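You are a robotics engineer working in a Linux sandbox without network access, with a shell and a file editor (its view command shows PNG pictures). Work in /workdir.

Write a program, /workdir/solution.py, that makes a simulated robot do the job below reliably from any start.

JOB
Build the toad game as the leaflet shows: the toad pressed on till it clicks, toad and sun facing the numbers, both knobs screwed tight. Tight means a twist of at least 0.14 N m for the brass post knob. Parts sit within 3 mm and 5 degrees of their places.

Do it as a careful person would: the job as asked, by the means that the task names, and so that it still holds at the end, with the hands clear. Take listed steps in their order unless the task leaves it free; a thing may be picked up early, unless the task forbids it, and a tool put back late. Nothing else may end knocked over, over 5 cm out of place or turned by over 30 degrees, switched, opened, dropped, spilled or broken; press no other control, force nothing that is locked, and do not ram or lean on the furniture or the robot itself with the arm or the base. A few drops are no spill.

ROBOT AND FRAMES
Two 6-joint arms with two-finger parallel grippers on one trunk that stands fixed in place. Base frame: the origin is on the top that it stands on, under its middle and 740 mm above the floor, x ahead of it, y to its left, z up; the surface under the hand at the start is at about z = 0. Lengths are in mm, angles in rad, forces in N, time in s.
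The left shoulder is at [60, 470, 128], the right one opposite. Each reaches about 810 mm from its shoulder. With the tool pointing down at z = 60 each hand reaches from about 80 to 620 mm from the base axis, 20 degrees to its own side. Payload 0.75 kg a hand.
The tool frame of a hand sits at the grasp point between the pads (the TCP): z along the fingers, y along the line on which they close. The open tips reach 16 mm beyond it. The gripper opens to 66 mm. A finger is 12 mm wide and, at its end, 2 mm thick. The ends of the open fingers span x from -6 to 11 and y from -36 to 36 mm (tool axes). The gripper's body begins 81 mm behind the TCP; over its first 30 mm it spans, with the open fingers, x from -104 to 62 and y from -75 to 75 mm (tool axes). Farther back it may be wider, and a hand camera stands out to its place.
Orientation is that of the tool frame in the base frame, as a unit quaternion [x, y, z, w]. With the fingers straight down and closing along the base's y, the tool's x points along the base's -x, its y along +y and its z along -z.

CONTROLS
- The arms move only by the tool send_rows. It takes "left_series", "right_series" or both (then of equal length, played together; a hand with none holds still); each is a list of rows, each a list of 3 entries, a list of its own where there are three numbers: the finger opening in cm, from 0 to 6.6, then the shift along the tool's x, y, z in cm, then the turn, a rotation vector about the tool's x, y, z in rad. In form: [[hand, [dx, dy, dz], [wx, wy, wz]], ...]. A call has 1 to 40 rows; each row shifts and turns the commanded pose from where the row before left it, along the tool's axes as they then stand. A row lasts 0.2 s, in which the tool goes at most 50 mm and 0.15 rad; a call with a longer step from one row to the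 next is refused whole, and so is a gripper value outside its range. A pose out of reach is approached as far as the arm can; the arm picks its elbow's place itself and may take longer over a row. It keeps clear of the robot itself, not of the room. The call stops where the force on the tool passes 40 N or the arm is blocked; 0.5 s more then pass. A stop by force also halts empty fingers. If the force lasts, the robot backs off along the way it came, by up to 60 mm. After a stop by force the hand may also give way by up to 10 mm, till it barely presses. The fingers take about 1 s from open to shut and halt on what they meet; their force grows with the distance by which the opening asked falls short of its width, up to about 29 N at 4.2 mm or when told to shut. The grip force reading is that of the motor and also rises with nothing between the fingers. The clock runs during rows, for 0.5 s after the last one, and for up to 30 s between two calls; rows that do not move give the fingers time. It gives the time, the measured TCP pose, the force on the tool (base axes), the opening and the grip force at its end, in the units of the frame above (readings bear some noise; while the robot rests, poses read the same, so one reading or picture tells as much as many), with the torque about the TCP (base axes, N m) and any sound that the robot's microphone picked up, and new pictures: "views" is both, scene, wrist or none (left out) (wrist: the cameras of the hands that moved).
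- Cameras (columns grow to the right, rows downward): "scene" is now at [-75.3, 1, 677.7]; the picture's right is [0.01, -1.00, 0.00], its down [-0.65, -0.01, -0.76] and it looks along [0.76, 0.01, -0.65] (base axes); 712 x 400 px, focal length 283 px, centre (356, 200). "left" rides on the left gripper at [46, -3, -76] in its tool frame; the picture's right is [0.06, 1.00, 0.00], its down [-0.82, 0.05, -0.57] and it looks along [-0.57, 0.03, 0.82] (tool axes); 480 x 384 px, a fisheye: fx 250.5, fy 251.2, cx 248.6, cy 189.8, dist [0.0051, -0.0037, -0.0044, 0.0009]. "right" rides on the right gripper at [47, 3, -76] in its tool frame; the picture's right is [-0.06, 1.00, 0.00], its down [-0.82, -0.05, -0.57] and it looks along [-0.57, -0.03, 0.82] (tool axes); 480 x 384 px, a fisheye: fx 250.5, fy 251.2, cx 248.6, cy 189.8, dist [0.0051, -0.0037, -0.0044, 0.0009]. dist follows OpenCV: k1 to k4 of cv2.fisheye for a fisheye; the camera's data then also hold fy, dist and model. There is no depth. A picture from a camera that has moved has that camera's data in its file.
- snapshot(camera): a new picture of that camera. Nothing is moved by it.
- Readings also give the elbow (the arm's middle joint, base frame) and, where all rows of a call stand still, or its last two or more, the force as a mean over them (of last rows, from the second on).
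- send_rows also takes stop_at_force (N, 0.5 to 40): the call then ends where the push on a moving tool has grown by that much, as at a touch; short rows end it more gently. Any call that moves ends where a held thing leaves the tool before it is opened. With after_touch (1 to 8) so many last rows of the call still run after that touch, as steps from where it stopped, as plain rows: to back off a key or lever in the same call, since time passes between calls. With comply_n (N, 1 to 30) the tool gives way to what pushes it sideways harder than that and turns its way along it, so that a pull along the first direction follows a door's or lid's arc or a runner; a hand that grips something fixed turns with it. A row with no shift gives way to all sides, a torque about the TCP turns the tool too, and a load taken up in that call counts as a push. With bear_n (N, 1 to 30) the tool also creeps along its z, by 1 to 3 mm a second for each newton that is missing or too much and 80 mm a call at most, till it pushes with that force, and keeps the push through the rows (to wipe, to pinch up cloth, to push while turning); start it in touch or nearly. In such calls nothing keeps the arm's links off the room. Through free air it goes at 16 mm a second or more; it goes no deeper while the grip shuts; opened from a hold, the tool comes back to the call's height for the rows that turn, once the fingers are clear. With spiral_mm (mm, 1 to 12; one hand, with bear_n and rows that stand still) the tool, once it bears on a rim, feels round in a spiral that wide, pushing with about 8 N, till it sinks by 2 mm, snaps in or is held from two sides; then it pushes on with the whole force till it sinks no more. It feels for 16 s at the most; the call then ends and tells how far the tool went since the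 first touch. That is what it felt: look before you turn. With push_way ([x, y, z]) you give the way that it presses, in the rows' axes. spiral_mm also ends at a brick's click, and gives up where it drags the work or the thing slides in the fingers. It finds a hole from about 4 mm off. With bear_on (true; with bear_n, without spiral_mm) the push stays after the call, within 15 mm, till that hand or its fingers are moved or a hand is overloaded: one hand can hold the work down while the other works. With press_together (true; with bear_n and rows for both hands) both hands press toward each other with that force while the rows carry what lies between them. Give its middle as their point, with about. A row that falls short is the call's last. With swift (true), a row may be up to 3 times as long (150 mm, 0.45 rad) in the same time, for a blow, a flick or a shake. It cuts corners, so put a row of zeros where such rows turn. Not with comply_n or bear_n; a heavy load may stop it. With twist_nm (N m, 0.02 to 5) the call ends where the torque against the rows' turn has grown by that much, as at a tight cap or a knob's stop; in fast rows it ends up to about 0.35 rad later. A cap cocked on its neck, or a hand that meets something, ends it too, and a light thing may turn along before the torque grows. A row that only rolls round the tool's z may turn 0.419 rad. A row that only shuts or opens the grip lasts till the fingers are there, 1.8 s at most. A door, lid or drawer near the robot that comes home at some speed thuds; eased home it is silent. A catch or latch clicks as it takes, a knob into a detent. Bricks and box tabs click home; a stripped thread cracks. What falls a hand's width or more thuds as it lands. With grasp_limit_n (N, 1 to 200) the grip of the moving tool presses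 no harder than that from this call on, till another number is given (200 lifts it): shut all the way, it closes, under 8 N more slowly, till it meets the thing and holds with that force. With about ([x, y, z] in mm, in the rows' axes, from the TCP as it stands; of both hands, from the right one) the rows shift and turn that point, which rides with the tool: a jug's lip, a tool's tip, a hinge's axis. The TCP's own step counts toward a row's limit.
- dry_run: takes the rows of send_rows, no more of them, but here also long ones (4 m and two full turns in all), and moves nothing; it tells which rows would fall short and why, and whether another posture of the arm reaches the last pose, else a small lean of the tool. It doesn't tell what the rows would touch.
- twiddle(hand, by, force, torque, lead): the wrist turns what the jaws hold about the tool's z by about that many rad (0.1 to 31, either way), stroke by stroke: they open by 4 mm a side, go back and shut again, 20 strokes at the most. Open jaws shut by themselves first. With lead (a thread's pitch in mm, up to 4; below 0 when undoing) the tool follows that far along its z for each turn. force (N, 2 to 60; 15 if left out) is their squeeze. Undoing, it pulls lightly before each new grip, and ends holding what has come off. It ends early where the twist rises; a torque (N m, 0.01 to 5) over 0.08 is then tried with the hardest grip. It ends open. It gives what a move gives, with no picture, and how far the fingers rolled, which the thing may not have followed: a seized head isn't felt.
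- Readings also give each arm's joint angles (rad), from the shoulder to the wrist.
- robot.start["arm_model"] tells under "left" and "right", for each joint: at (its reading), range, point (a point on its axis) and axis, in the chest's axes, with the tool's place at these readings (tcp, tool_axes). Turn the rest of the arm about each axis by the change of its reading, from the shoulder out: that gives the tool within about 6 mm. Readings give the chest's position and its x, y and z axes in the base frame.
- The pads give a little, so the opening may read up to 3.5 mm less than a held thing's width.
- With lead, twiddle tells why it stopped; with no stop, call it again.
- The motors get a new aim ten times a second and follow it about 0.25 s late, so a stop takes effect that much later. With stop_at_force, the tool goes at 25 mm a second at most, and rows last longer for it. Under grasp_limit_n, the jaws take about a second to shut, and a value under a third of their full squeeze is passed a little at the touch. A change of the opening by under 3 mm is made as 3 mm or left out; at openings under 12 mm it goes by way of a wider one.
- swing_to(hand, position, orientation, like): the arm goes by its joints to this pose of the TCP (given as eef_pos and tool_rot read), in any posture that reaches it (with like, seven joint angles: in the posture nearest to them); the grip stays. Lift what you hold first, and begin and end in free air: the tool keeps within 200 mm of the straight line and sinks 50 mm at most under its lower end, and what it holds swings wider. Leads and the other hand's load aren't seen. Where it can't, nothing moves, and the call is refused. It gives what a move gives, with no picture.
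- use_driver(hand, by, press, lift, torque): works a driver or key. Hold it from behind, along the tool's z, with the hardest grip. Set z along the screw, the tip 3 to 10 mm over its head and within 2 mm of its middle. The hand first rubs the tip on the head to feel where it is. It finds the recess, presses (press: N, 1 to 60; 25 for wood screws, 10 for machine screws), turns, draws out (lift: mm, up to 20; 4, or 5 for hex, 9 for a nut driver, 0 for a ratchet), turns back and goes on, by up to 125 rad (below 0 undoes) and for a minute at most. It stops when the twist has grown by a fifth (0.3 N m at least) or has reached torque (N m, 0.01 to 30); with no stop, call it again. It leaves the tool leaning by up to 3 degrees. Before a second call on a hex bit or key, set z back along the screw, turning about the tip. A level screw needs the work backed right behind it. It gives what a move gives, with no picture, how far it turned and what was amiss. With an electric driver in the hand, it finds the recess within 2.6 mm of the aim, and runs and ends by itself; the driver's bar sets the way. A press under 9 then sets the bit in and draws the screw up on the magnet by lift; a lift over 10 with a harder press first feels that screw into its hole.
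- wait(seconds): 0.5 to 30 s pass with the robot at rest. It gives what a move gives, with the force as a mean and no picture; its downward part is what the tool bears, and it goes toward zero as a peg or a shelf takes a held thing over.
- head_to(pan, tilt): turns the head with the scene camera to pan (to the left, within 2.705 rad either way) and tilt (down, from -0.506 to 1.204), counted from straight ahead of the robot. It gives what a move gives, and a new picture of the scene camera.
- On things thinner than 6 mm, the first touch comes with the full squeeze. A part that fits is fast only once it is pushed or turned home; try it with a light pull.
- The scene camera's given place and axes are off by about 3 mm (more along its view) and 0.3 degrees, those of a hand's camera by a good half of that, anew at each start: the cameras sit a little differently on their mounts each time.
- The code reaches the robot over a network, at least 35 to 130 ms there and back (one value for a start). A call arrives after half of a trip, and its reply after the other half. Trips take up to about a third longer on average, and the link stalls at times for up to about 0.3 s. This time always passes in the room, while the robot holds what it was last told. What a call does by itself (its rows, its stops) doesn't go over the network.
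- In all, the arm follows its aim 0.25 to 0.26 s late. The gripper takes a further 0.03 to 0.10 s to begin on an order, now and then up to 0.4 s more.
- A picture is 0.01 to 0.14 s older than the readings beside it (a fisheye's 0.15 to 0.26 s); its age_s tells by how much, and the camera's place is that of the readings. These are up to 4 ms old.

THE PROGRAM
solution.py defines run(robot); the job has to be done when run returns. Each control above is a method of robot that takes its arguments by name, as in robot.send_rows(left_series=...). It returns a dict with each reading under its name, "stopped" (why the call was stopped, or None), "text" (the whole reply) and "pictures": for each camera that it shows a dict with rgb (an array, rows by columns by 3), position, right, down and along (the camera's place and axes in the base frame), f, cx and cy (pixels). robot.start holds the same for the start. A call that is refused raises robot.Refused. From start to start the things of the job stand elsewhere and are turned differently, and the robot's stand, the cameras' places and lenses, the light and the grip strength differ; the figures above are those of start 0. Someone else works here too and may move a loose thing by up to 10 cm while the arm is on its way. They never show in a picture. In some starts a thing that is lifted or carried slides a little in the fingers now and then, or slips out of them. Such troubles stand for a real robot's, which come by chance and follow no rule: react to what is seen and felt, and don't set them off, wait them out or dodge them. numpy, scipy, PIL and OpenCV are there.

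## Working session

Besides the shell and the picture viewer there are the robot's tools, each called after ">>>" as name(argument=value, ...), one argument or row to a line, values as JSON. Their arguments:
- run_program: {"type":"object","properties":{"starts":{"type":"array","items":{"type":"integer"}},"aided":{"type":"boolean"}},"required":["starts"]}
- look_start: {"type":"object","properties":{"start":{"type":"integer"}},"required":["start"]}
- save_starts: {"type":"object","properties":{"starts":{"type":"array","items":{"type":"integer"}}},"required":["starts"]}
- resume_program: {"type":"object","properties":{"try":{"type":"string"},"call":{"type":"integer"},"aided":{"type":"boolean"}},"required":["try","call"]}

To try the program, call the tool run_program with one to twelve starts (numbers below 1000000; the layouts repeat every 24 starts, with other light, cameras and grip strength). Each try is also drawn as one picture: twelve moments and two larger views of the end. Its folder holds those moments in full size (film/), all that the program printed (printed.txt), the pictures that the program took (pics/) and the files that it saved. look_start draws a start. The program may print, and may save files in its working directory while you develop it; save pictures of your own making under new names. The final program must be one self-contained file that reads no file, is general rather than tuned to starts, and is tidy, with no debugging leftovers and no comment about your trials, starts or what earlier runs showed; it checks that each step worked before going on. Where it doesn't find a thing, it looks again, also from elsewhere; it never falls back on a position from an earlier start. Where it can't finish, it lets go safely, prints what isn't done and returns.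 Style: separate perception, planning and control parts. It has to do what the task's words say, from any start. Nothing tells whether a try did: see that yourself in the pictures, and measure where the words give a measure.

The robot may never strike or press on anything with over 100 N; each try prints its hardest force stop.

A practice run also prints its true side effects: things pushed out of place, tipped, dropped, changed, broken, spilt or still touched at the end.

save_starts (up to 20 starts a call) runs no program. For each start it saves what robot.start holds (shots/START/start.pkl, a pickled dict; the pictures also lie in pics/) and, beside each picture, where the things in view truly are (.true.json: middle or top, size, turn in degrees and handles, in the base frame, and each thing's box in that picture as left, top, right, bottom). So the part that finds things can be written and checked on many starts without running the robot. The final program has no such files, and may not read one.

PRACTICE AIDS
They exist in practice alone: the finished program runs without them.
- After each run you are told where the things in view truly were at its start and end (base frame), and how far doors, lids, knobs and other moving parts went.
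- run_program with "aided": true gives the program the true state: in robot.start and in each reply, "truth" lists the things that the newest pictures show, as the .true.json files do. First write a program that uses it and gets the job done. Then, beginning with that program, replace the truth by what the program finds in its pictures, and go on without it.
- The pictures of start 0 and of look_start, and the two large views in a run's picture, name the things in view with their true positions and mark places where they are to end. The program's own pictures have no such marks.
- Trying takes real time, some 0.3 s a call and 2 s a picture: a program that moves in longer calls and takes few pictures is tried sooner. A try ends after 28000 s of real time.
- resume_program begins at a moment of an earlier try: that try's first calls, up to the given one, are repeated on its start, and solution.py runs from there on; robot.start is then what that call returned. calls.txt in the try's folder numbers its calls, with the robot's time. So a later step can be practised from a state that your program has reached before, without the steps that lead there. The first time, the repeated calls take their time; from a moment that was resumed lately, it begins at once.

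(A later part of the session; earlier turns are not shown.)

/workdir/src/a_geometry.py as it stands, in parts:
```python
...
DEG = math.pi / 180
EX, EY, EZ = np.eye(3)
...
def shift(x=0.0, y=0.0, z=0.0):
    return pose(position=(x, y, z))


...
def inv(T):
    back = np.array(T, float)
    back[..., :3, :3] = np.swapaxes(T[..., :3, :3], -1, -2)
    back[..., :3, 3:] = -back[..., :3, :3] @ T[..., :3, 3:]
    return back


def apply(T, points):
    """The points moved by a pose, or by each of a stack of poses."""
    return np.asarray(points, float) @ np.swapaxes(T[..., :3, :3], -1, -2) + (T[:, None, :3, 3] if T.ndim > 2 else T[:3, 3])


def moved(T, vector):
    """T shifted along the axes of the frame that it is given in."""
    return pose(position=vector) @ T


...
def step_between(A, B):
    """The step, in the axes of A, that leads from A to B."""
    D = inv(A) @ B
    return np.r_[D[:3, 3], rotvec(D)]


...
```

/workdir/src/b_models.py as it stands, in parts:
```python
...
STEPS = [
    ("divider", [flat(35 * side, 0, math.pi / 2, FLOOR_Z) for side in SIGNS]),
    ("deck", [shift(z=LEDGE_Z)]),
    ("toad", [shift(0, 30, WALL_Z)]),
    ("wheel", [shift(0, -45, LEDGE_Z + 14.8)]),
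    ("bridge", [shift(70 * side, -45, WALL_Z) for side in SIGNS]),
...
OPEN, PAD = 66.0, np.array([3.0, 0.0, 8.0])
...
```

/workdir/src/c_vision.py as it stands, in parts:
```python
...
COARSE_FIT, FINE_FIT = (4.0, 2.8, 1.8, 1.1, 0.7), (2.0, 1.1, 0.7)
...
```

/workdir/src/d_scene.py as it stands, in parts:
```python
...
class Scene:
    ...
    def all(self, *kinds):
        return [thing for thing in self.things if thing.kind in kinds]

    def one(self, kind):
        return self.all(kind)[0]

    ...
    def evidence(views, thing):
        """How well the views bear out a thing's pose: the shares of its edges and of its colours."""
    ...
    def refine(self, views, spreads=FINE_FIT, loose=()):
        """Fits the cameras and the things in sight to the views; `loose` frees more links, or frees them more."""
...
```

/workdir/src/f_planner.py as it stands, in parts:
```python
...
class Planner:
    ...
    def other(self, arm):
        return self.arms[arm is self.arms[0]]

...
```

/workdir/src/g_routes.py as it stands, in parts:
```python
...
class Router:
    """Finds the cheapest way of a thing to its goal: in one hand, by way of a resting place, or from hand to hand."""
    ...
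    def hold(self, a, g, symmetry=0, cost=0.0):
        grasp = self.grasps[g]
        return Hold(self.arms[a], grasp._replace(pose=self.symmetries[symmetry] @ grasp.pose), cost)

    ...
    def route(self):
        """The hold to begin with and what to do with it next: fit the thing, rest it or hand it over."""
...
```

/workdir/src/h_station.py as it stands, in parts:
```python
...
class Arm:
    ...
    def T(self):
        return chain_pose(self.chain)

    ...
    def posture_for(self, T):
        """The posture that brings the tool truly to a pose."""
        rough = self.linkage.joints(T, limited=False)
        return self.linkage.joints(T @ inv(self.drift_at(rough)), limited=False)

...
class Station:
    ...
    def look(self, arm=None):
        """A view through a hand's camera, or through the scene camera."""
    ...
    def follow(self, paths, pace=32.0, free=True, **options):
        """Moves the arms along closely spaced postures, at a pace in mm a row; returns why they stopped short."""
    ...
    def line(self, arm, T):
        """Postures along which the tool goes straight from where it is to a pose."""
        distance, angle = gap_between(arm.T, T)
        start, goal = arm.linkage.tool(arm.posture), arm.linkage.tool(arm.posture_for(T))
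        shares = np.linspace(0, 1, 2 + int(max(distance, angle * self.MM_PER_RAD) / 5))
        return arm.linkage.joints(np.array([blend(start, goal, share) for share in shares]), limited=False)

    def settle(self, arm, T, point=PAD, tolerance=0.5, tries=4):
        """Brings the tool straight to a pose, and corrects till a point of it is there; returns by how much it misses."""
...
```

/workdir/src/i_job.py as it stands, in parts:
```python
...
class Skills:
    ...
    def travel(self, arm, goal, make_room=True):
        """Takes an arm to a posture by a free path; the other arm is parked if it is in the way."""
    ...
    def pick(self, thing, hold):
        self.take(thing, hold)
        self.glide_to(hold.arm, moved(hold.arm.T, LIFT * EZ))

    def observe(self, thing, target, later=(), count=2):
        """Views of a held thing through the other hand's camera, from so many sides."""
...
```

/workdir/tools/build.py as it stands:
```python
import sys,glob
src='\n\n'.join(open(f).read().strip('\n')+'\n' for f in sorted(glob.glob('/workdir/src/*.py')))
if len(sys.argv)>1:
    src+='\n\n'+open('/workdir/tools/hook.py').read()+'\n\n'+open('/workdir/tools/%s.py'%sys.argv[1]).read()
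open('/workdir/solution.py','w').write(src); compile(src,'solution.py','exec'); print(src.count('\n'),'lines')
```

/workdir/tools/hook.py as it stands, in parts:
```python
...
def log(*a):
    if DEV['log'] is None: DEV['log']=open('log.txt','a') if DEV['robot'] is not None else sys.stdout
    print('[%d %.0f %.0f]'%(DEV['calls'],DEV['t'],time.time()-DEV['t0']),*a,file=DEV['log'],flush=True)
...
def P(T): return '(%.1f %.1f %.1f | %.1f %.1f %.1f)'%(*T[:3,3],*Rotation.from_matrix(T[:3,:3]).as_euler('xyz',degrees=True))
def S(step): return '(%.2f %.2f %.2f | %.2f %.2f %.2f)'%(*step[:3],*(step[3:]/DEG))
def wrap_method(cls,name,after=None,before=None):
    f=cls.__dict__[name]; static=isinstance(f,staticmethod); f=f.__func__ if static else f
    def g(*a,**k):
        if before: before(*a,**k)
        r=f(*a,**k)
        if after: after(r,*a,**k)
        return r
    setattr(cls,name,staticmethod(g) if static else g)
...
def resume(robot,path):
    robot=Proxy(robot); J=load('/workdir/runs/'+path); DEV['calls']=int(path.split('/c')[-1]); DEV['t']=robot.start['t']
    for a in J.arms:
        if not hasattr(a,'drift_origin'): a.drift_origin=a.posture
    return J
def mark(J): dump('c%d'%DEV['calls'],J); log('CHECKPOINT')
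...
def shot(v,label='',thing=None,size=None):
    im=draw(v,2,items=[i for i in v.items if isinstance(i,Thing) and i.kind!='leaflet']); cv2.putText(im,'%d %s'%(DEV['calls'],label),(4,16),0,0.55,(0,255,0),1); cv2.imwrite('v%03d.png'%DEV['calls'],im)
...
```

```bash
cd /workdir && cat > tools/x_fit.py <<'EOF'
def _cs(r,s,th,views): log('sight',th.kind,r,np.round(s.scene.evidence(views,th),2),P(th.T))
wrap_method(Skills,'check_sight',_cs)
def ends(th,goal):
    h=th.shape.high[0]; p=np.array([[h,0,0],[-h,0,0]]); d=apply(inv(goal)@th.T,p)-p
    return 'len %.1f lat %.1f %.1f z %.1f %.1f roll %.1f'%(d[:,0].mean(),*d[:,1],*d[:,2],step_between(goal,th.T)[3]/DEG)
def run(robot):
    J=resume(robot,'014_start0/c95'); st=J.station; cab=J.scene.one('cabinet')
    th=J.scene.all('side board')[0]; place=STEPS[6][1][0]; D=40
    r=Router(J.planner,th,cab.T@place,D).route(); J.pick(th,r.hold); arm=r.hold.arm
    r=Router(J.planner,th,cab.T@place,D).route(); place=inv(cab.T)@r.target
    tool=lambda h:moved(cab.T@place,h*EZ)@inv(th.in_hand)
    J.travel(arm,arm.posture_for(tool(D+15))); log('hover',ends(th,cab.T@place))
    views=J.observe(th,apply(cab.T@place,(0,0,D+10)),[arm.posture_for(tool(0))]); log('seen',ends(th,cab.T@place),S(step_between(shift(*PAD),th.carrier.link.T)))
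    for v in views: DEV['calls']+=1000; shot(v)
    DEV['calls']%=1000; J.dev=(th,place,views); mark(J); w=J.planner.other(arm)
    def see(tag):
        a=ends(th,cab.T@place); v=st.look(w); J.scene.refine([v],COARSE_FIT[1:]); log(tag,a,'| seen',ends(th,cab.T@place),arm.force); return v
    for k in range(7):
        m=st.settle(arm,tool(D+3),tolerance=0.6,tries=3); see('above')
        st.follow({arm:st.line(arm,tool(D-6))},4,free=False); v=see('pressed')
        if k<2: shot(v)
        st.follow({arm:st.line(arm,tool(D+8))},8,free=False)
EOF
python3 tools/build.py x_fit
```

```text
2125 lines
```

>>> resume_program(
  try="014_start0",
  call=95,
)

```text
start 0: the program ran to its end; ended at 306 s after 77 calls; force stops 0; side effects: sapo side is still touched; picture: runs/018_start0/film.png
truly, at the start (base frame, mm): toad game cabinet middle [525.0, 2.0, 59.0], turned 90.0 degrees; cream sun board middle [357.0, 319.0, 58.0], turned 83.0 degrees; red side board middle [402.0, 314.0, 32.0], turned 83.0 degrees; red side board middle [448.0, 309.0, 32.0], turned 83.0 degrees; pale divider middle [494.0, 303.0, 28.0], turned 83.0 degrees; pale divider middle [539.0, 298.0, 28.0], turned 83.0 degrees; green deck middle [433.0, -282.0, 40.0], turned 89.0 degrees; yellow paddle wheel middle [578.0, -283.0, 16.0], turned 89.0 degrees; chrome bridge middle [585.0, 232.0, 23.0], turned 83.0 degrees; chrome bridge middle [627.0, 351.0, 22.0], turned -53.0 degrees; brass toad middle [582.0, -202.0, 34.0], turned 89.0 degrees; brass post knob middle [498.0, -455.0, 9.0], turned 142.0 degrees; brass post knob middle [621.0, -445.0, 9.0], turned -131.0 degrees; toad game leaflet middle [171.0, 116.0, 133.0], turned 94.0 degrees; grey parts tray middle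 [483.0, -283.0, 12.0], turned 89.0 degrees; grey parts tray middle [478.0, 305.0, 10.0], turned 83.0 degrees
truly, at the end (base frame, mm): toad game cabinet middle [432.0, 13.0, 59.0], turned 91.0 degrees; cream sun board middle [356.0, 319.0, 58.0], turned 83.0 degrees; red side board middle [429.0, 135.0, 139.0], turned -180.0 degrees; red side board middle [448.0, 309.0, 32.0], turned 83.0 degrees; pale divider middle [431.0, 48.0, 33.0], turned -179.0 degrees; pale divider middle [539.0, 298.0, 28.0], turned 83.0 degrees; green deck middle [433.0, -282.0, 40.0], turned 89.0 degrees; yellow paddle wheel middle [578.0, -283.0, 16.0], turned 89.0 degrees; chrome bridge middle [585.0, 232.0, 23.0], turned 83.0 degrees; chrome bridge middle [626.0, 351.0, 22.0], turned -52.0 degrees; brass toad middle [582.0, -202.0, 34.0], turned 89.0 degrees; toad game leaflet middle [171.0, 116.0, 133.0], turned 94.0 degrees; grey parts tray middle [477.0, 305.0, 10.0], turned 83.0 degrees; grey parts tray middle [483.0, -283.0, 12.0], turned 89.0 degrees
```

```bash
cd /workdir && cat runs/018_start0/log.txt | cut -c1-200; ls runs/018_start0
```

```text
[100 220 43] sight side board True [0.91 0.92] (401.3 310.2 5.0 | 0.0 -0.0 83.0)
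[103 223 46] sight side board True [0.93 0.9 ] (402.2 313.4 5.0 | 0.0 0.0 83.7)
[108 240 67] hover len 0.4 lat 1.9 1.9 z 53.8 53.0 roll 0.6
[115 254 89] seen len 2.3 lat 2.5 1.6 z 48.9 46.9 roll -1.5 (-1.00 -0.01 0.80 | 1.42 -0.24 0.36)
[115 254 89] CHECKPOINT
[120 259 95] above len 1.1 lat -1.5 -1.9 z 43.1 42.5 roll -0.3 | seen len 1.0 lat -1.3 -1.4 z 43.9 43.0 roll 0.0 [ 1.5 -0.8 -3.6]
[123 262 101] pressed len 0.4 lat -0.6 -0.2 z 33.9 32.9 roll -0.5 | seen len 0.3 lat 0.3 -1.2 z 34.6 32.3 roll -0.6 [0.9 0.9 2.2]
[129 267 110] above len 0.4 lat 0.4 0.8 z 41.6 41.9 roll -0.1 | seen len 0.2 lat -0.5 1.4 z 40.4 42.0 roll 0.0 [-0.3  1.6  0.7]
[132 270 114] pressed len -0.2 lat -0.0 0.4 z 35.2 36.0 roll 0.1 | seen len -0.9 lat -0.2 1.2 z 33.9 39.1 roll 0.1 [-1.2  1.   2.5]
[138 275 123] above len 1.4 lat -0.0 0.4 z 42.6 41.7 roll -0.1 | seen len 1.4 lat 0.5 0.2 z 43.0 41.9 roll -0.1 [-1.9  3.4 -0.4]
[141 278 128] pressed len -0.1 lat -0.1 -0.9 z 34.5 34.0 roll 0.1 | seen len -0.4 lat -0.3 -1.3 z 33.3 35.3 roll 0.2 [ 0.2 -1.5  3.2]
[147 283 134] above len -0.4 lat 0.0 -0.6 z 43.0 43.1 roll -0.1 | seen len -0.4 lat 0.4 0.1 z 42.7 43.5 roll -0.1 [-1.1  1.2 -0.9]
[150 286 140] pressed len -0.1 lat -0.6 -0.6 z 33.9 33.9 roll 0.1 | seen len 0.2 lat -0.6 -0.8 z 33.4 33.2 roll 0.0 [ 0.2 -1.1  2.2]
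[154 289 146] above len 0.3 lat -0.3 -0.7 z 43.2 42.5 roll -0.1 | seen len -0.1 lat -0.6 -0.8 z 43.1 42.6 roll -0.1 [ 0.6 -0.6  3. ]
[157 292 151] pressed len 0.0 lat -0.5 -0.2 z 34.3 33.8 roll 0.0 | seen len 0.5 lat -0.3 -0.8 z 34.2 33.2 roll -0.1 [0.3 0.1 2.3]
[161 295 157] above len 0.2 lat -0.2 0.2 z 42.8 43.0 roll 0.1 | seen len 0.0 lat -0.3 0.4 z 41.1 41.3 roll -0.1 [-0.5  1.1 -0.2]
[164 298 162] pressed len -0.0 lat -0.8 -0.7 z 34.2 34.4 roll -0.1 | seen len 0.2 lat -0.6 -0.8 z 34.4 34.4 roll -0.1 [-0.4 -1.3  2.6]
[168 302 169] above len -0.1 lat -0.6 -0.4 z 42.8 42.5 roll -0.1 | seen len 0.0 lat -0.7 -0.2 z 42.0 42.0 roll -0.0 [0.5 0.1 1.5]
[171 304 175] pressed len 0.4 lat -0.9 -0.4 z 33.2 33.5 roll -0.0 | seen len 0.4 lat -0.3 -1.0 z 33.7 32.9 roll -0.1 [ 0.8 -0.7  2.9]
c115.pkl
calls.txt
film
film.png
log.txt
pics
printed.txt
solution.py
v1115.png
v123.png
v132.png
v2115.png
```

```bash
cd /workdir; wc -l src/*.py tools/*.py; cat src/a_geometry.py src/b_models.py
```

```text
   283 src/a_geometry.py
   198 src/b_models.py
   340 src/c_vision.py
   228 src/d_scene.py
   149 src/e_kinematics.py
   151 src/f_planner.py
   225 src/g_routes.py
   230 src/h_station.py
   190 src/i_job.py
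     5 tools/build.py
    17 tools/crop.py
    48 tools/dev.py
    89 tools/hook.py
    33 tools/kin.py
    10 tools/m1.py
    29 tools/m2.py
    14 tools/m3.py
    27 tools/m4.py
    13 tools/m5.py
     9 tools/m6.py
    24 tools/m7.py
    15 tools/m8.py
     5 tools/mm.py
    16 tools/mont.py
    70 tools/mv.py
   250 tools/old_geometry.py
   204 tools/old_vision.py
    15 tools/plot.py
     7 tools/t1.py
     9 tools/t10.py
    13 tools/t11.py
    21 tools/t12.py
    51 tools/t13.py
    12 tools/t14.py
    20 tools/t15.py
    22 tools/t16.py
    28 tools/t17.py
    14 tools/t18.py
    13 tools/t19.py
    16 tools/t2.py
     9 tools/t3.py
    13 tools/t4.py
     4 tools/t5.py
    29 tools/t6.py
    25 tools/t7.py
    11 tools/t8.py
    31 tools/t9.py
    13 tools/tab.py
    10 tools/x_drag.py
    17 tools/x_err.py
    22 tools/x_fit.py
    13 tools/x_fric.py
    27 tools/x_model.py
    11 tools/x_survey.py
  3348 total
import collections
import copy
import functools
import itertools
import math

import cv2
import numpy as np
from scipy import ndimage
from scipy.spatial import ConvexHull
from scipy.spatial.distance import cdist
from scipy.spatial.transform import Rotation


class Trouble(Exception):
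    """Something did not work as planned."""


# =============================================================================
# GEOMETRY: poses are 4 x 4 matrices, lengths are mm, angles rad
# =============================================================================
DEG = math.pi / 180
EX, EY, EZ = np.eye(3)


def unit(v):
    v = np.asarray(v, float)
    return v / np.maximum(np.linalg.norm(v, axis=-1, keepdims=True), 1e-12)


def norm(v):
    return float(np.linalg.norm(v))


def wrap(angle, period=2 * math.pi):
    return (angle + period / 2) % period - period / 2


def pose(rotation=None, position=None):
    T = np.eye(4)
    if rotation is not None:
        T[:3, :3] = rotation
    if position is not None:
        T[:3, 3] = position
    return T


def shift(x=0.0, y=0.0, z=0.0):
    return pose(position=(x, y, z))


def rotation(vector):
    return cv2.Rodrigues(np.asarray(vector, float).reshape(3, 1))[0]


def rotvec(R):
    return Rotation.from_matrix(R[:3, :3]).as_rotvec()


def turn(axis, angle):
    """The pose that turns about a unit axis; a stack of them for a row of angles."""
    angle, cross = np.asarray(angle, float)[..., None, None], np.zeros((4, 4))
    cross[:3, :3] = np.cross(np.eye(3), axis)
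    return np.eye(4) + np.sin(angle) * cross + (1 - np.cos(angle)) * (cross @ cross)


def slide(axis, distance):
    """The pose that shifts along an axis; a stack of them for a row of distances."""
    return np.eye(4) + np.asarray(distance, float)[..., None, None] * (pose(position=axis) - np.eye(4))


def combos(*factors):
    """All products of one pose from each factor, which is a pose or a stack of them."""
    poses = np.eye(4)[None]
    for factor in factors:
        poses = (poses[:, None] @ np.reshape(factor, (1, -1, 4, 4))).reshape(-1, 4, 4)
    return poses


def span(low, high, step):
    return np.arange(low, high + step / 100, step)


def turns(axis, step_deg, low_deg=0, high_deg=359):
    return turn(axis, span(low_deg, high_deg, step_deg) * DEG)


def flat(x, y, yaw, z=0.0):
    """An upright pose."""
    return shift(x, y, z) @ turn(EZ, yaw)


def inv(T):
    back = np.array(T, float)
    back[..., :3, :3] = np.swapaxes(T[..., :3, :3], -1, -2)
    back[..., :3, 3:] = -back[..., :3, :3] @ T[..., :3, 3:]
    return back


def apply(T, points):
    """The points moved by a pose, or by each of a stack of poses."""
    return np.asarray(points, float) @ np.swapaxes(T[..., :3, :3], -1, -2) + (T[:, None, :3, 3] if T.ndim > 2 else T[:3, 3])


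def moved(T, vector):
    """T shifted along the axes of the frame that it is given in."""
    return pose(position=vector) @ T


def yaw_of(T):
    return math.atan2(T[1, 0] - T[0, 1], T[0, 0] + T[1, 1])


def tilt_of(T):
    return math.acos(np.clip(T[2, 2], -1, 1))


def step_pose(step):
    """The pose of a small step: three shifts, then a rotation vector."""
    return pose(rotation(step[3:]), step[:3])


def step_between(A, B):
    """The step, in the axes of A, that leads from A to B."""
    D = inv(A) @ B
    return np.r_[D[:3, 3], rotvec(D)]


def blend(A, B, share):
    return A @ step_pose(step_between(A, B) * share)


def gap_between(A, B):
    step = step_between(A, B)
    return norm(step[:3]), norm(step[3:])


class Solid:
    """A convex body, given by its corners in the frame `place`, in which its bounding box is taken too."""

    def __init__(self, corners, colour, place=np.eye(4), edges=True):
        low, high = np.min(corners, axis=0), np.max(corners, axis=0)
        self.box_pose, self.box_half = place @ pose(position=(low + high) / 2), (high - low) / 2
        self.corners = apply(place, corners)
        self.colour, self.has_edges = colour, edges
        self.hull = ConvexHull(self.corners)
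        _, first = np.unique(self.hull.equations.round(4) + 0.0, axis=0, return_index=True)
        self.planes = self.hull.equations[first]
        self.centre = (self.corners.min(0) + self.corners.max(0)) / 2
        self.radius = np.linalg.norm(self.corners - self.centre, axis=1).max()

    def depth(self, points):
        """Below zero inside; outside, a lower bound of the distance."""
        return (points @ self.planes[:, :3].T + self.planes[:, 3]).max(-1)

    def creases(self):
        """Each edge as its two ends and the normals of its two faces."""
        hull = self.hull
        for i, others in enumerate(hull.neighbors):
            for k, j in enumerate(others):
                a, b = hull.equations[i, :3], hull.equations[j, :3]
                if i < j and a @ b < 0.9999:
                    p, q = self.corners[np.delete(hull.simplices[i], k)]
                    yield p, q, a, b

    def skin(self, spacing):
        """Points spread evenly over the faces, with their normals."""
        a, b, c = self.corners[self.hull.simplices].transpose(1, 0, 2)
        area = np.cumsum(np.linalg.norm(np.cross(b - a, c - a), axis=1) / 2)
        k = np.arange(int(area[-1] / spacing ** 2) + 1)
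        face = np.searchsorted(area, (k + 0.5) / len(k) * area[-1])
        u, v = np.sqrt((0.5 + k * 0.7548777) % 1)[:, None], ((0.5 + k * 0.5698403) % 1)[:, None]
        return (1 - u) * a[face] + u * (1 - v) * b[face] + u * v * c[face], self.hull.equations[face, :3]

    def crossing(self, eye, rays):
        """Where the rays eye + t * ray enter and leave."""
        slope = rays @ self.planes[:, :3].T
        height = eye @ self.planes[:, :3].T + self.planes[:, 3]
        t = -height / np.where(np.abs(slope) < 1e-9, 1e-9, slope)
        entering = slope <= -1e-9
        return np.where(entering, t, -np.inf).max(1), np.where(entering, np.inf, t).min(1)


def box(xs, ys, zs, colour, **options):
    return Solid(list(itertools.product(xs, ys, zs)), colour, **options)


def prism(outline, ys, colour, **options):
    """A convex outline in x and z, drawn out along y."""
    return Solid([(x, y, z) for x, z in outline for y in ys], colour, **options)


def ring(radius, sides):
    angles = np.arange(sides) * 2 * math.pi / sides
    return radius * np.c_[np.cos(angles), np.sin(angles)]


def lathe(profile, colour, place=np.eye(4), sides=24, stretch=1.0, **options):
    """A convex body of revolution about z; the profile lists radius and height."""
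    corners = [(x, y, z) for radius, z in profile for x, y in ring(radius, sides)]
    return Solid(np.multiply(corners, stretch), colour, place, **options)


def ellipsoid(radii, colour, place):
    profile = [(math.cos(a), math.sin(a)) for a in np.linspace(-1.35, 1.35, 8)]
    return lathe(profile, colour, place, sides=16, stretch=np.multiply(radii, 1.012))


class Shape:
    """A thing made of convex solids, with the points that vision and planning work on.

    Edge points have a direction and two face normals; a soft edge shows only as an outline.
    Holes are round and go through along z: x, y, radius, bottom, top.
    """

    def __init__(self, solids, spacing=2.0, holes=(), symmetries=()):
        self.solids, self.holes, self.spacing = solids, holes, spacing
        self.symmetries = [np.eye(4), *symmetries]
        self.corners = np.vstack([solid.corners for solid in solids])
        self.low, self.high = self.corners.min(0), self.corners.max(0)
        self.centre = (self.low + self.high) / 2
        self.radius = np.linalg.norm(self.corners - self.centre, axis=1).max()
        self.box_poses = np.array([solid.box_pose for solid in solids])
        self.box_halves = np.array([solid.box_half for solid in solids])
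        self._sample_edges()
        self._sample_skin()

    def depth(self, points):
        depth = np.min([solid.depth(points) for solid in self.solids], axis=0)
        for x, y, radius, _, _ in self.holes:
            depth = np.maximum(depth, radius - np.hypot(points[:, 0] - x, points[:, 1] - y))
        return depth

    def _sample_edges(self):
        rows = [np.zeros((0, 13))]
        for solid in self.solids:
            for p, q, a, b in solid.creases() if solid.has_edges else ():
                count = max(1, round(norm(q - p) / self.spacing))
                along = (np.arange(count)[:, None] + 0.5) / count
                rest = np.r_[unit(q - p), a, b, norm(q - p) / count]
                rows.append(np.c_[p + along * (q - p), np.tile(rest, (count, 1))])
        rows = np.vstack(rows)
        point, a, b = rows[:, :3], rows[:, 6:9], rows[:, 9:12]
        across = unit(a - b)
        beside_a, beside_b = (self.depth(point + 0.1 * n + 0.2 * side * across) < 0 for n, side in ((a, 1), (b, -1)))
        beyond = self.depth(point + 0.15 * unit(a + b)) < 0
        free = ~beside_a & ~beside_b & ~beyond
        inner = beyond & (beside_a != beside_b)
        rows[inner & beside_a, 6:9] = rows[inner & beside_a, 9:12]
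        rows[inner & beside_b, 9:12] = rows[inner & beside_b, 6:9]
        soft = np.sum(a * b, axis=1) > math.cos(35 * DEG)
        rows = np.c_[rows, soft & free][free | inner]
        for x, y, radius, _, top in self.holes:
            out = np.c_[ring(1, round(6.3 * radius / self.spacing)), np.zeros(round(6.3 * radius / self.spacing))]
            rest = np.tile([self.spacing, 0], (len(out), 1))
            rows = np.vstack([rows, np.c_[out * radius + (x, y, top), np.cross(EZ, out), np.tile(EZ, (len(out), 1)), -out, rest]])
        self.point, self.direction, self.normal_a, self.normal_b = (rows[:, k:k + 3] for k in (0, 3, 6, 9))
        self.length, self.soft = rows[:, 12], rows[:, 13] > 0

    def _sample_skin(self):
        parts = [(*solid.skin(2 * self.spacing), solid.colour) for solid in self.solids]
        points, normals = np.vstack([p[0] for p in parts]), np.vstack([p[1] for p in parts])
        colours = np.concatenate([[p[2]] * len(p[0]) for p in parts])
        outer = (self.depth(points + 0.2 * normals) > 0) & (self.depth(points - 0.2 * normals) < 0)
        self.skin, self.skin_normal, self.skin_colour = points[outer], normals[outer], colours[outer]

    def hit(self, eye, rays):
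        """The least t at which each ray eye + t * ray meets the shape; inf where it misses."""
        nearest = np.full(len(rays), np.inf)
        ways = unit(rays)

        def passing(body, index):
            offset = body.centre - eye
            return index[offset @ offset - np.maximum(ways[index] @ offset, 0) ** 2 < body.radius ** 2]

        close = passing(self, np.arange(len(rays)))
        for solid in self.solids if len(close) else ():
            near = passing(solid, close)
            if len(near):
                enter, leave = solid.crossing(eye, rays[near])
                met = (enter < leave) & (leave > 0)
                nearest[near[met]] = np.minimum(nearest[near[met]], enter[met])
        return nearest
# =============================================================================
# MODELS: each thing stands on z = 0 of its own frame; the game's front is -y
# =============================================================================
SIGNS = (1, -1)
HALF_TURN = turn(EZ, math.pi)
FLOOR_Z, LEDGE_Z, WALL_Z, POST_Z, STUD_Z = 8.0, 56.0, 64.0, 104.0, 117.0
TRAY_Z, RIM_Z, DECK_REST_Z, WHEEL_HUB_Z = 5.0, 12.0, 23.0, 10.8
POSTS = [np.array([122.0 * a, 98.0 * b]) for a in SIGNS for b in SIGNS]
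RACKS = {"sun board": (122,), "side board": (76, 30), "divider": (-16, -62)}


def cabinet_shape():
    def wood(xs, ys, zs, side=1):
        return box(np.multiply(xs, side), ys, zs, "wood")

    solids = [wood((-100, 100), (-78, 78), (0, FLOOR_Z)), wood((-134, 134), (86.2, 110), (0, WALL_Z)),
              wood((-110.2, 110.2), (78, 86.2), (0, LEDGE_Z)), wood((-110.2, 110.2), (-110, -78), (0, 28)),
              wood((-110.2, 110.2), (-110, -86.2), (LEDGE_Z, WALL_Z))]
    upper = (WALL_Z, POST_Z)
    for side in SIGNS:
        solids += [wood(*ranges, side) for ranges in (
            ((110.2, 134), (-110, 86.2), (0, WALL_Z)), ((100, 110.2), (-86.2, 78), (0, LEDGE_Z)),
            ((110.2, 118.5), (86.2, 95.6), upper), ((125.5, 134), (86.2, 94), upper),
            ((117, 134), (94, 110), upper), ((110.2, 117), (102.6, 110), upper),
            ((110.2, 118.5), (-94, -86.2), upper), ((125.5, 134), (-94, -86.2), upper), ((110.2, 134), (-110, -94), upper))]
        for rib in ((26, 30.6), (39.6, 44)):
            solids += [wood(rib, (68.4, 78), (FLOOR_Z, 48), side), wood(rib, (-78, -68.4), (FLOOR_Z, 28), side)]
        solids.append(lathe([(2.8, POST_Z), (2.8, STUD_Z - 1.5), (1.8, STUD_Z - 0.5)], "brass", shift(124.6 * side, 101), sides=12))
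    return Shape(solids, 2.5)


def deck_shape():
    peg = [(a * half, 30 + b * half, z) for a in SIGNS for b in SIGNS for half, z in ((7, 8), (7, 18.2), (5.7, 19.8))]
    solids = [box((-109, 109), (-85, 85), (0, 8), "green"), Solid(peg, "brass")]
    for side in SIGNS:
        solids += [lathe([(2.9, 8), (2.9, 15.8), (1.9, 17)], "brass", shift(x * side, -45), sides=12) for x in (44, 96)]
        xs = (21.5 * side, 25.5 * side)
        solids.append(box(xs, (-54, -36), (8, 23.2), "brass"))
        prong = ((3.1, 23.2), (9, 23.2), (9, 33.8), (5.9, 33.8), (3.1, 28.5))
        solids += [Solid([(x, y * half - 45, z) for x in xs for y, z in prong], "brass") for half in SIGNS]
    holes = [(70 * a, 45 * b, 15.8, 0, 8) for a in SIGNS for b in SIGNS] + [(0, -45, 17.7, 0, 8)]
    return Shape(solids, 2.0, holes)


def board_shape(length, height, colour, dome=None, prints=()):
    solids = [box((-length / 2, length / 2), (-3, 3), (0, height), colour), *prints]
    if dome:
        outline = [(dome[0] * math.cos(a), height + dome[1] * math.sin(a)) for a in np.linspace(0, math.pi, 25)]
        solids.append(prism(outline, (-3, 3), colour))
    return Shape(solids, 2.0, symmetries=() if prints else [HALF_TURN])


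def toad_shape():
    def lump(radii, centre, pitch_deg=0, colour="brass"):
        return ellipsoid(radii, colour, shift(*centre) @ turn(EX, pitch_deg * DEG))

    solids = [lathe([(22.6, 0), (22.6, 15.7)], "brass", sides=32), lump((17.4, 21.6, 13.6), (0, 3.1, 28.9), -34),
              lump((15.6, 12.7, 5.8), (0, -15, 47.2), -29), lump((14.4, 9.1, 4.8), (0, -19.8, 33.9), 19),
              lump((12, 8.9, 4.9), (0, -17, 41.4), colour="dark")]
    for side in SIGNS:
        solids += [lump((5.9, 12.2, 6.4), (16.9 * side, 7, 19.9)), lump((4.5, 4.5, 10.4), (11.7 * side, -12.8, 22)),
                   lump((4.3, 3.9, 4.2), (9.7 * side, -10.7, 52.2))]
    return Shape(solids, 2.0)


def wheel_shape():
    hub = shift(z=WHEEL_HUB_Z)
    solids = [lathe([(2.2, -31), (2.2, 31)], "chrome", hub @ turn(EY, math.pi / 2), sides=12)]
    solids += [box((-18.9, 18.9), (-13.9, 13.9), (-1.4, 1.4), "yellow", place=hub @ turn(EX, side * math.pi / 4)) for side in SIGNS]
    rolls = combos(hub, turns(EX, 90), inv(hub), turns(EZ, 180))
    return Shape(solids, 1.5, symmetries=rolls[1:])


def bridge_shape():
    solids = [lathe([(7.35, 0), (7.35, 12.8)], "chrome", shift(26 * side), sides=16) for side in SIGNS]
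    angles = np.linspace(0, math.pi, 17)
    for a, b in zip(angles, angles[1:]):
        outline = [((27.6 + k) * math.cos(t), 12.1 + (22.9 + k) * math.sin(t)) for t in (a, b) for k in (-1.6, 1.6)]
        solids.append(prism(outline, (-5.9, 5.9), "chrome"))
    return Shape(solids, 1.5, symmetries=[HALF_TURN])


def knob_shape():
    dome = [(12.6 * math.cos(a), 12.1 + 6.6 * math.sin(a)) for a in np.linspace(0, 1.35, 5)]
    solids = [lathe([(12.9, 2.5), (12.9, 12.1)], "brass"), lathe(dome, "brass"), lathe([(9.4, 0), (9.4, 2.5)], "brass")]
    return Shape(solids, 1.5, symmetries=turns(EZ, 15)[1:])


def tray_shape(extras):
    def outline(inset):
        return [(a * 116 + (14 - inset) * math.cos(t), b * 136 + (14 - inset) * math.sin(t))
                for k, (a, b) in enumerate(((1, 1), (-1, 1), (-1, -1), (1, -1))) for t in (k + np.linspace(0, 1, 3)) * math.pi / 2]

    outer, inner = outline(0), outline(3)
    solids = [Solid([(x, y, z) for x, y in inner for z in (0, TRAY_Z)], "grey", edges=False)]
    for k in range(len(outer)):
        solids.append(Solid([(*rim[j], z) for rim in (outer, inner) for j in (k - 1, k) for z in (0, RIM_Z)], "grey"))
    return Shape(solids + extras, 4.0)


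def leaflet_shape():
    solids = [box((-210, 210), (-96, 96), (0, 1.5), "paper"),
              box((-210, 210), (-1, 1), (0, 302), "paper", place=shift(0, -92, 2) @ turn(EX, -29.6 * DEG))]
    for side in SIGNS:
        strut = [(126 * side + t, y, z) for t in SIGNS for y, z in ((-88, 1.5), (84, 1.5), (28, 208))]
        solids.append(Solid(strut, "paper"))
    return Shape(solids, 6.0)


def finger_solids(opening):
    """Both fingers in the tool frame."""
    def inner(z):
        return 0.1 * (14 - z)

    sections = ((14, (1, 11.3), 1.3), (-15, (-9, 17.6), 9), (-40, (-17.8, 22.6), 14.5), (-57, (-23, 22.6), 16))
    blade = [(x, inner(z) + t, z) for z, xs, thickness in sections for x in xs for t in (0, thickness)]
    lobe = [(20.5 + x, inner(z - 52) + t, z - 52) for x, z in ring(9.3, 12) for t in (0, 16.5)]
    root = [(x, y, z) for x in (-16, 21.4) for z in (-80, -58) for y in (inner(z), 25)]
    return [Solid(np.add(corners, (0, opening / 2, 0)) * (1, side, 1), "dark", edges=corners is blade)
            for corners in (blade, lobe, root) for side in SIGNS]


@functools.cache
def hand_shape(opening):
    body = [((-22, 28), (-72, 72), (-112, -80)), ((-30, 24), (-30, 30), (-225, -112)), ((-104, -30), (-23, 23), (-148, -104))]
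    return Shape(finger_solids(opening) + [box(*ranges, "dark", edges=False) for ranges in body], 3.0)


SUN = lathe([(18.5, 3), (18.5, 3.05)], "yellow", shift(z=57.5) @ turn(EX, math.pi / 2))
LUGS = [box((54 * a, 66 * a), (y + 3.6 * b, y + 9.6 * b), (TRAY_Z, 17), "pale")
        for ys in RACKS.values() for y in ys for a in SIGNS for b in SIGNS]
SHAPES = {
    "cabinet": cabinet_shape(), "deck": deck_shape(), "toad": toad_shape(), "wheel": wheel_shape(),
    "bridge": bridge_shape(), "knob": knob_shape(), "leaflet": leaflet_shape(),
    "divider": board_shape(154, 46, "pale"), "side board": board_shape(186, 40, "red", (50, 14)),
    "sun board": board_shape(232, 40, "cream", (72, 66), [SUN]),
    "board tray": tray_shape(LUGS), "deck tray": tray_shape([]),
}
SHAPES["full board tray"] = tray_shape([Solid(solid.corners, solid.colour, shift(0, y, TRAY_Z)) for kind, ys in RACKS.items()
                                        for y in ys for solid in SHAPES[kind].solids if solid is not SUN])

# The leaflet's steps in their order, with the places in the cabinet's frame.
STEPS = [
    ("divider", [flat(35 * side, 0, math.pi / 2, FLOOR_Z) for side in SIGNS]),
    ("deck", [shift(z=LEDGE_Z)]),
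    ("toad", [shift(0, 30, WALL_Z)]),
    ("wheel", [shift(0, -45, LEDGE_Z + 14.8)]),
    ("bridge", [shift(70 * side, -45, WALL_Z) for side in SIGNS]),
    ("sun board", [shift(0, 99.1, WALL_Z)]),
    ("side board", [flat(122 * side, 0, math.pi / 2, WALL_Z) for side in SIGNS]),
    ("knob", [shift(124.6 * side, 101, POST_Z) for side in SIGNS]),
]

UPPER_ARM_SHAPE = Shape([box((-24, 24), (-24, 24), (0, 300), "dark", edges=False), box((-30, 90), (-42, 42), (265, 335), "dark", edges=False)], 30)
FOREARM_SHAPE = Shape([box((-half, half), (-half, half), zs, "dark", edges=False) for half, zs in ((38, (0, 80)), (24, (80, 190)), (38, (190, 330)))], 30)
OPEN, PAD = 66.0, np.array([3.0, 0.0, 8.0])
UPPER_ARM, FOREARM, HAND = (60.0, 0.0, 300.0), 300.0, 199.7
JOINT_AXES = (EZ, EY, EY, EZ, EY, EZ)
JOINT_LOW = np.array([-2.9, -1.7, 0.6, -2.9, 0.2, -2.92])
JOINT_HIGH = np.array([2.9, 1.15, 2.95, 2.9, 2.1, 2.92])
JOINT_WEIGHT = np.array([550.0, 500.0, 400.0, 200.0, 220.0, 110.0])


class Linkage:
    """The kinematics of one arm; all methods take stacks of joint vectors or poses too."""

    def __init__(self, shoulder):
        self.shoulder = np.asarray(shoulder, float)
        mirror = -np.sign(shoulder[1])
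        self.signs = np.array([mirror, 1, 1, mirror, 1, mirror])
        self.lengths = [pose(position=p) for p in (shoulder, 0 * EZ, UPPER_ARM, FOREARM * EZ, 0 * EZ, 0 * EZ)]

    def frames(self, q):
        T, frames = np.eye(4), []
        for k, axis in enumerate(JOINT_AXES):
            T = T @ self.lengths[k] @ turn(axis, self.signs[k] * q[..., k])
            frames.append(T)
        return frames + [T @ shift(z=HAND)]

    def tool(self, q):
        return self.frames(q)[-1]

    def joints(self, T, limited=True):
        """The elbow-up joint angles for tool poses; nan where there are none."""
        R = T[..., :3, :3]
        wrist = T[..., :3, 3] - HAND * R[..., 2] - self.shoulder
        upper, knee = norm(UPPER_ARM), math.atan2(UPPER_ARM[0], UPPER_ARM[2])
        cosine = (np.sum(wrist ** 2, axis=-1) - upper ** 2 - FOREARM ** 2) / (2 * upper * FOREARM)
        bend = np.arccos(np.clip(cosine, -1, 1))
        heading = np.arctan2(wrist[..., 1], wrist[..., 0])
        lean = (np.arctan2(np.hypot(wrist[..., 0], wrist[..., 1]), wrist[..., 2])
                - np.arctan2(FOREARM * np.sin(bend), upper + FOREARM * np.cos(bend)))
        M = (turn(EY, -lean - bend) @ turn(EZ, -heading))[..., :3, :3] @ R
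        q = self.signs * np.stack([heading, lean - knee, bend + knee, np.arctan2(M[..., 1, 2], M[..., 0, 2]),
                                   np.arccos(np.clip(M[..., 2, 2], -1, 1)), np.arctan2(M[..., 2, 1], -M[..., 2, 0])], axis=-1)
        if limited:
            q[np.any((q < JOINT_LOW) | (q > JOINT_HIGH), axis=-1)] = np.nan
        return q
```

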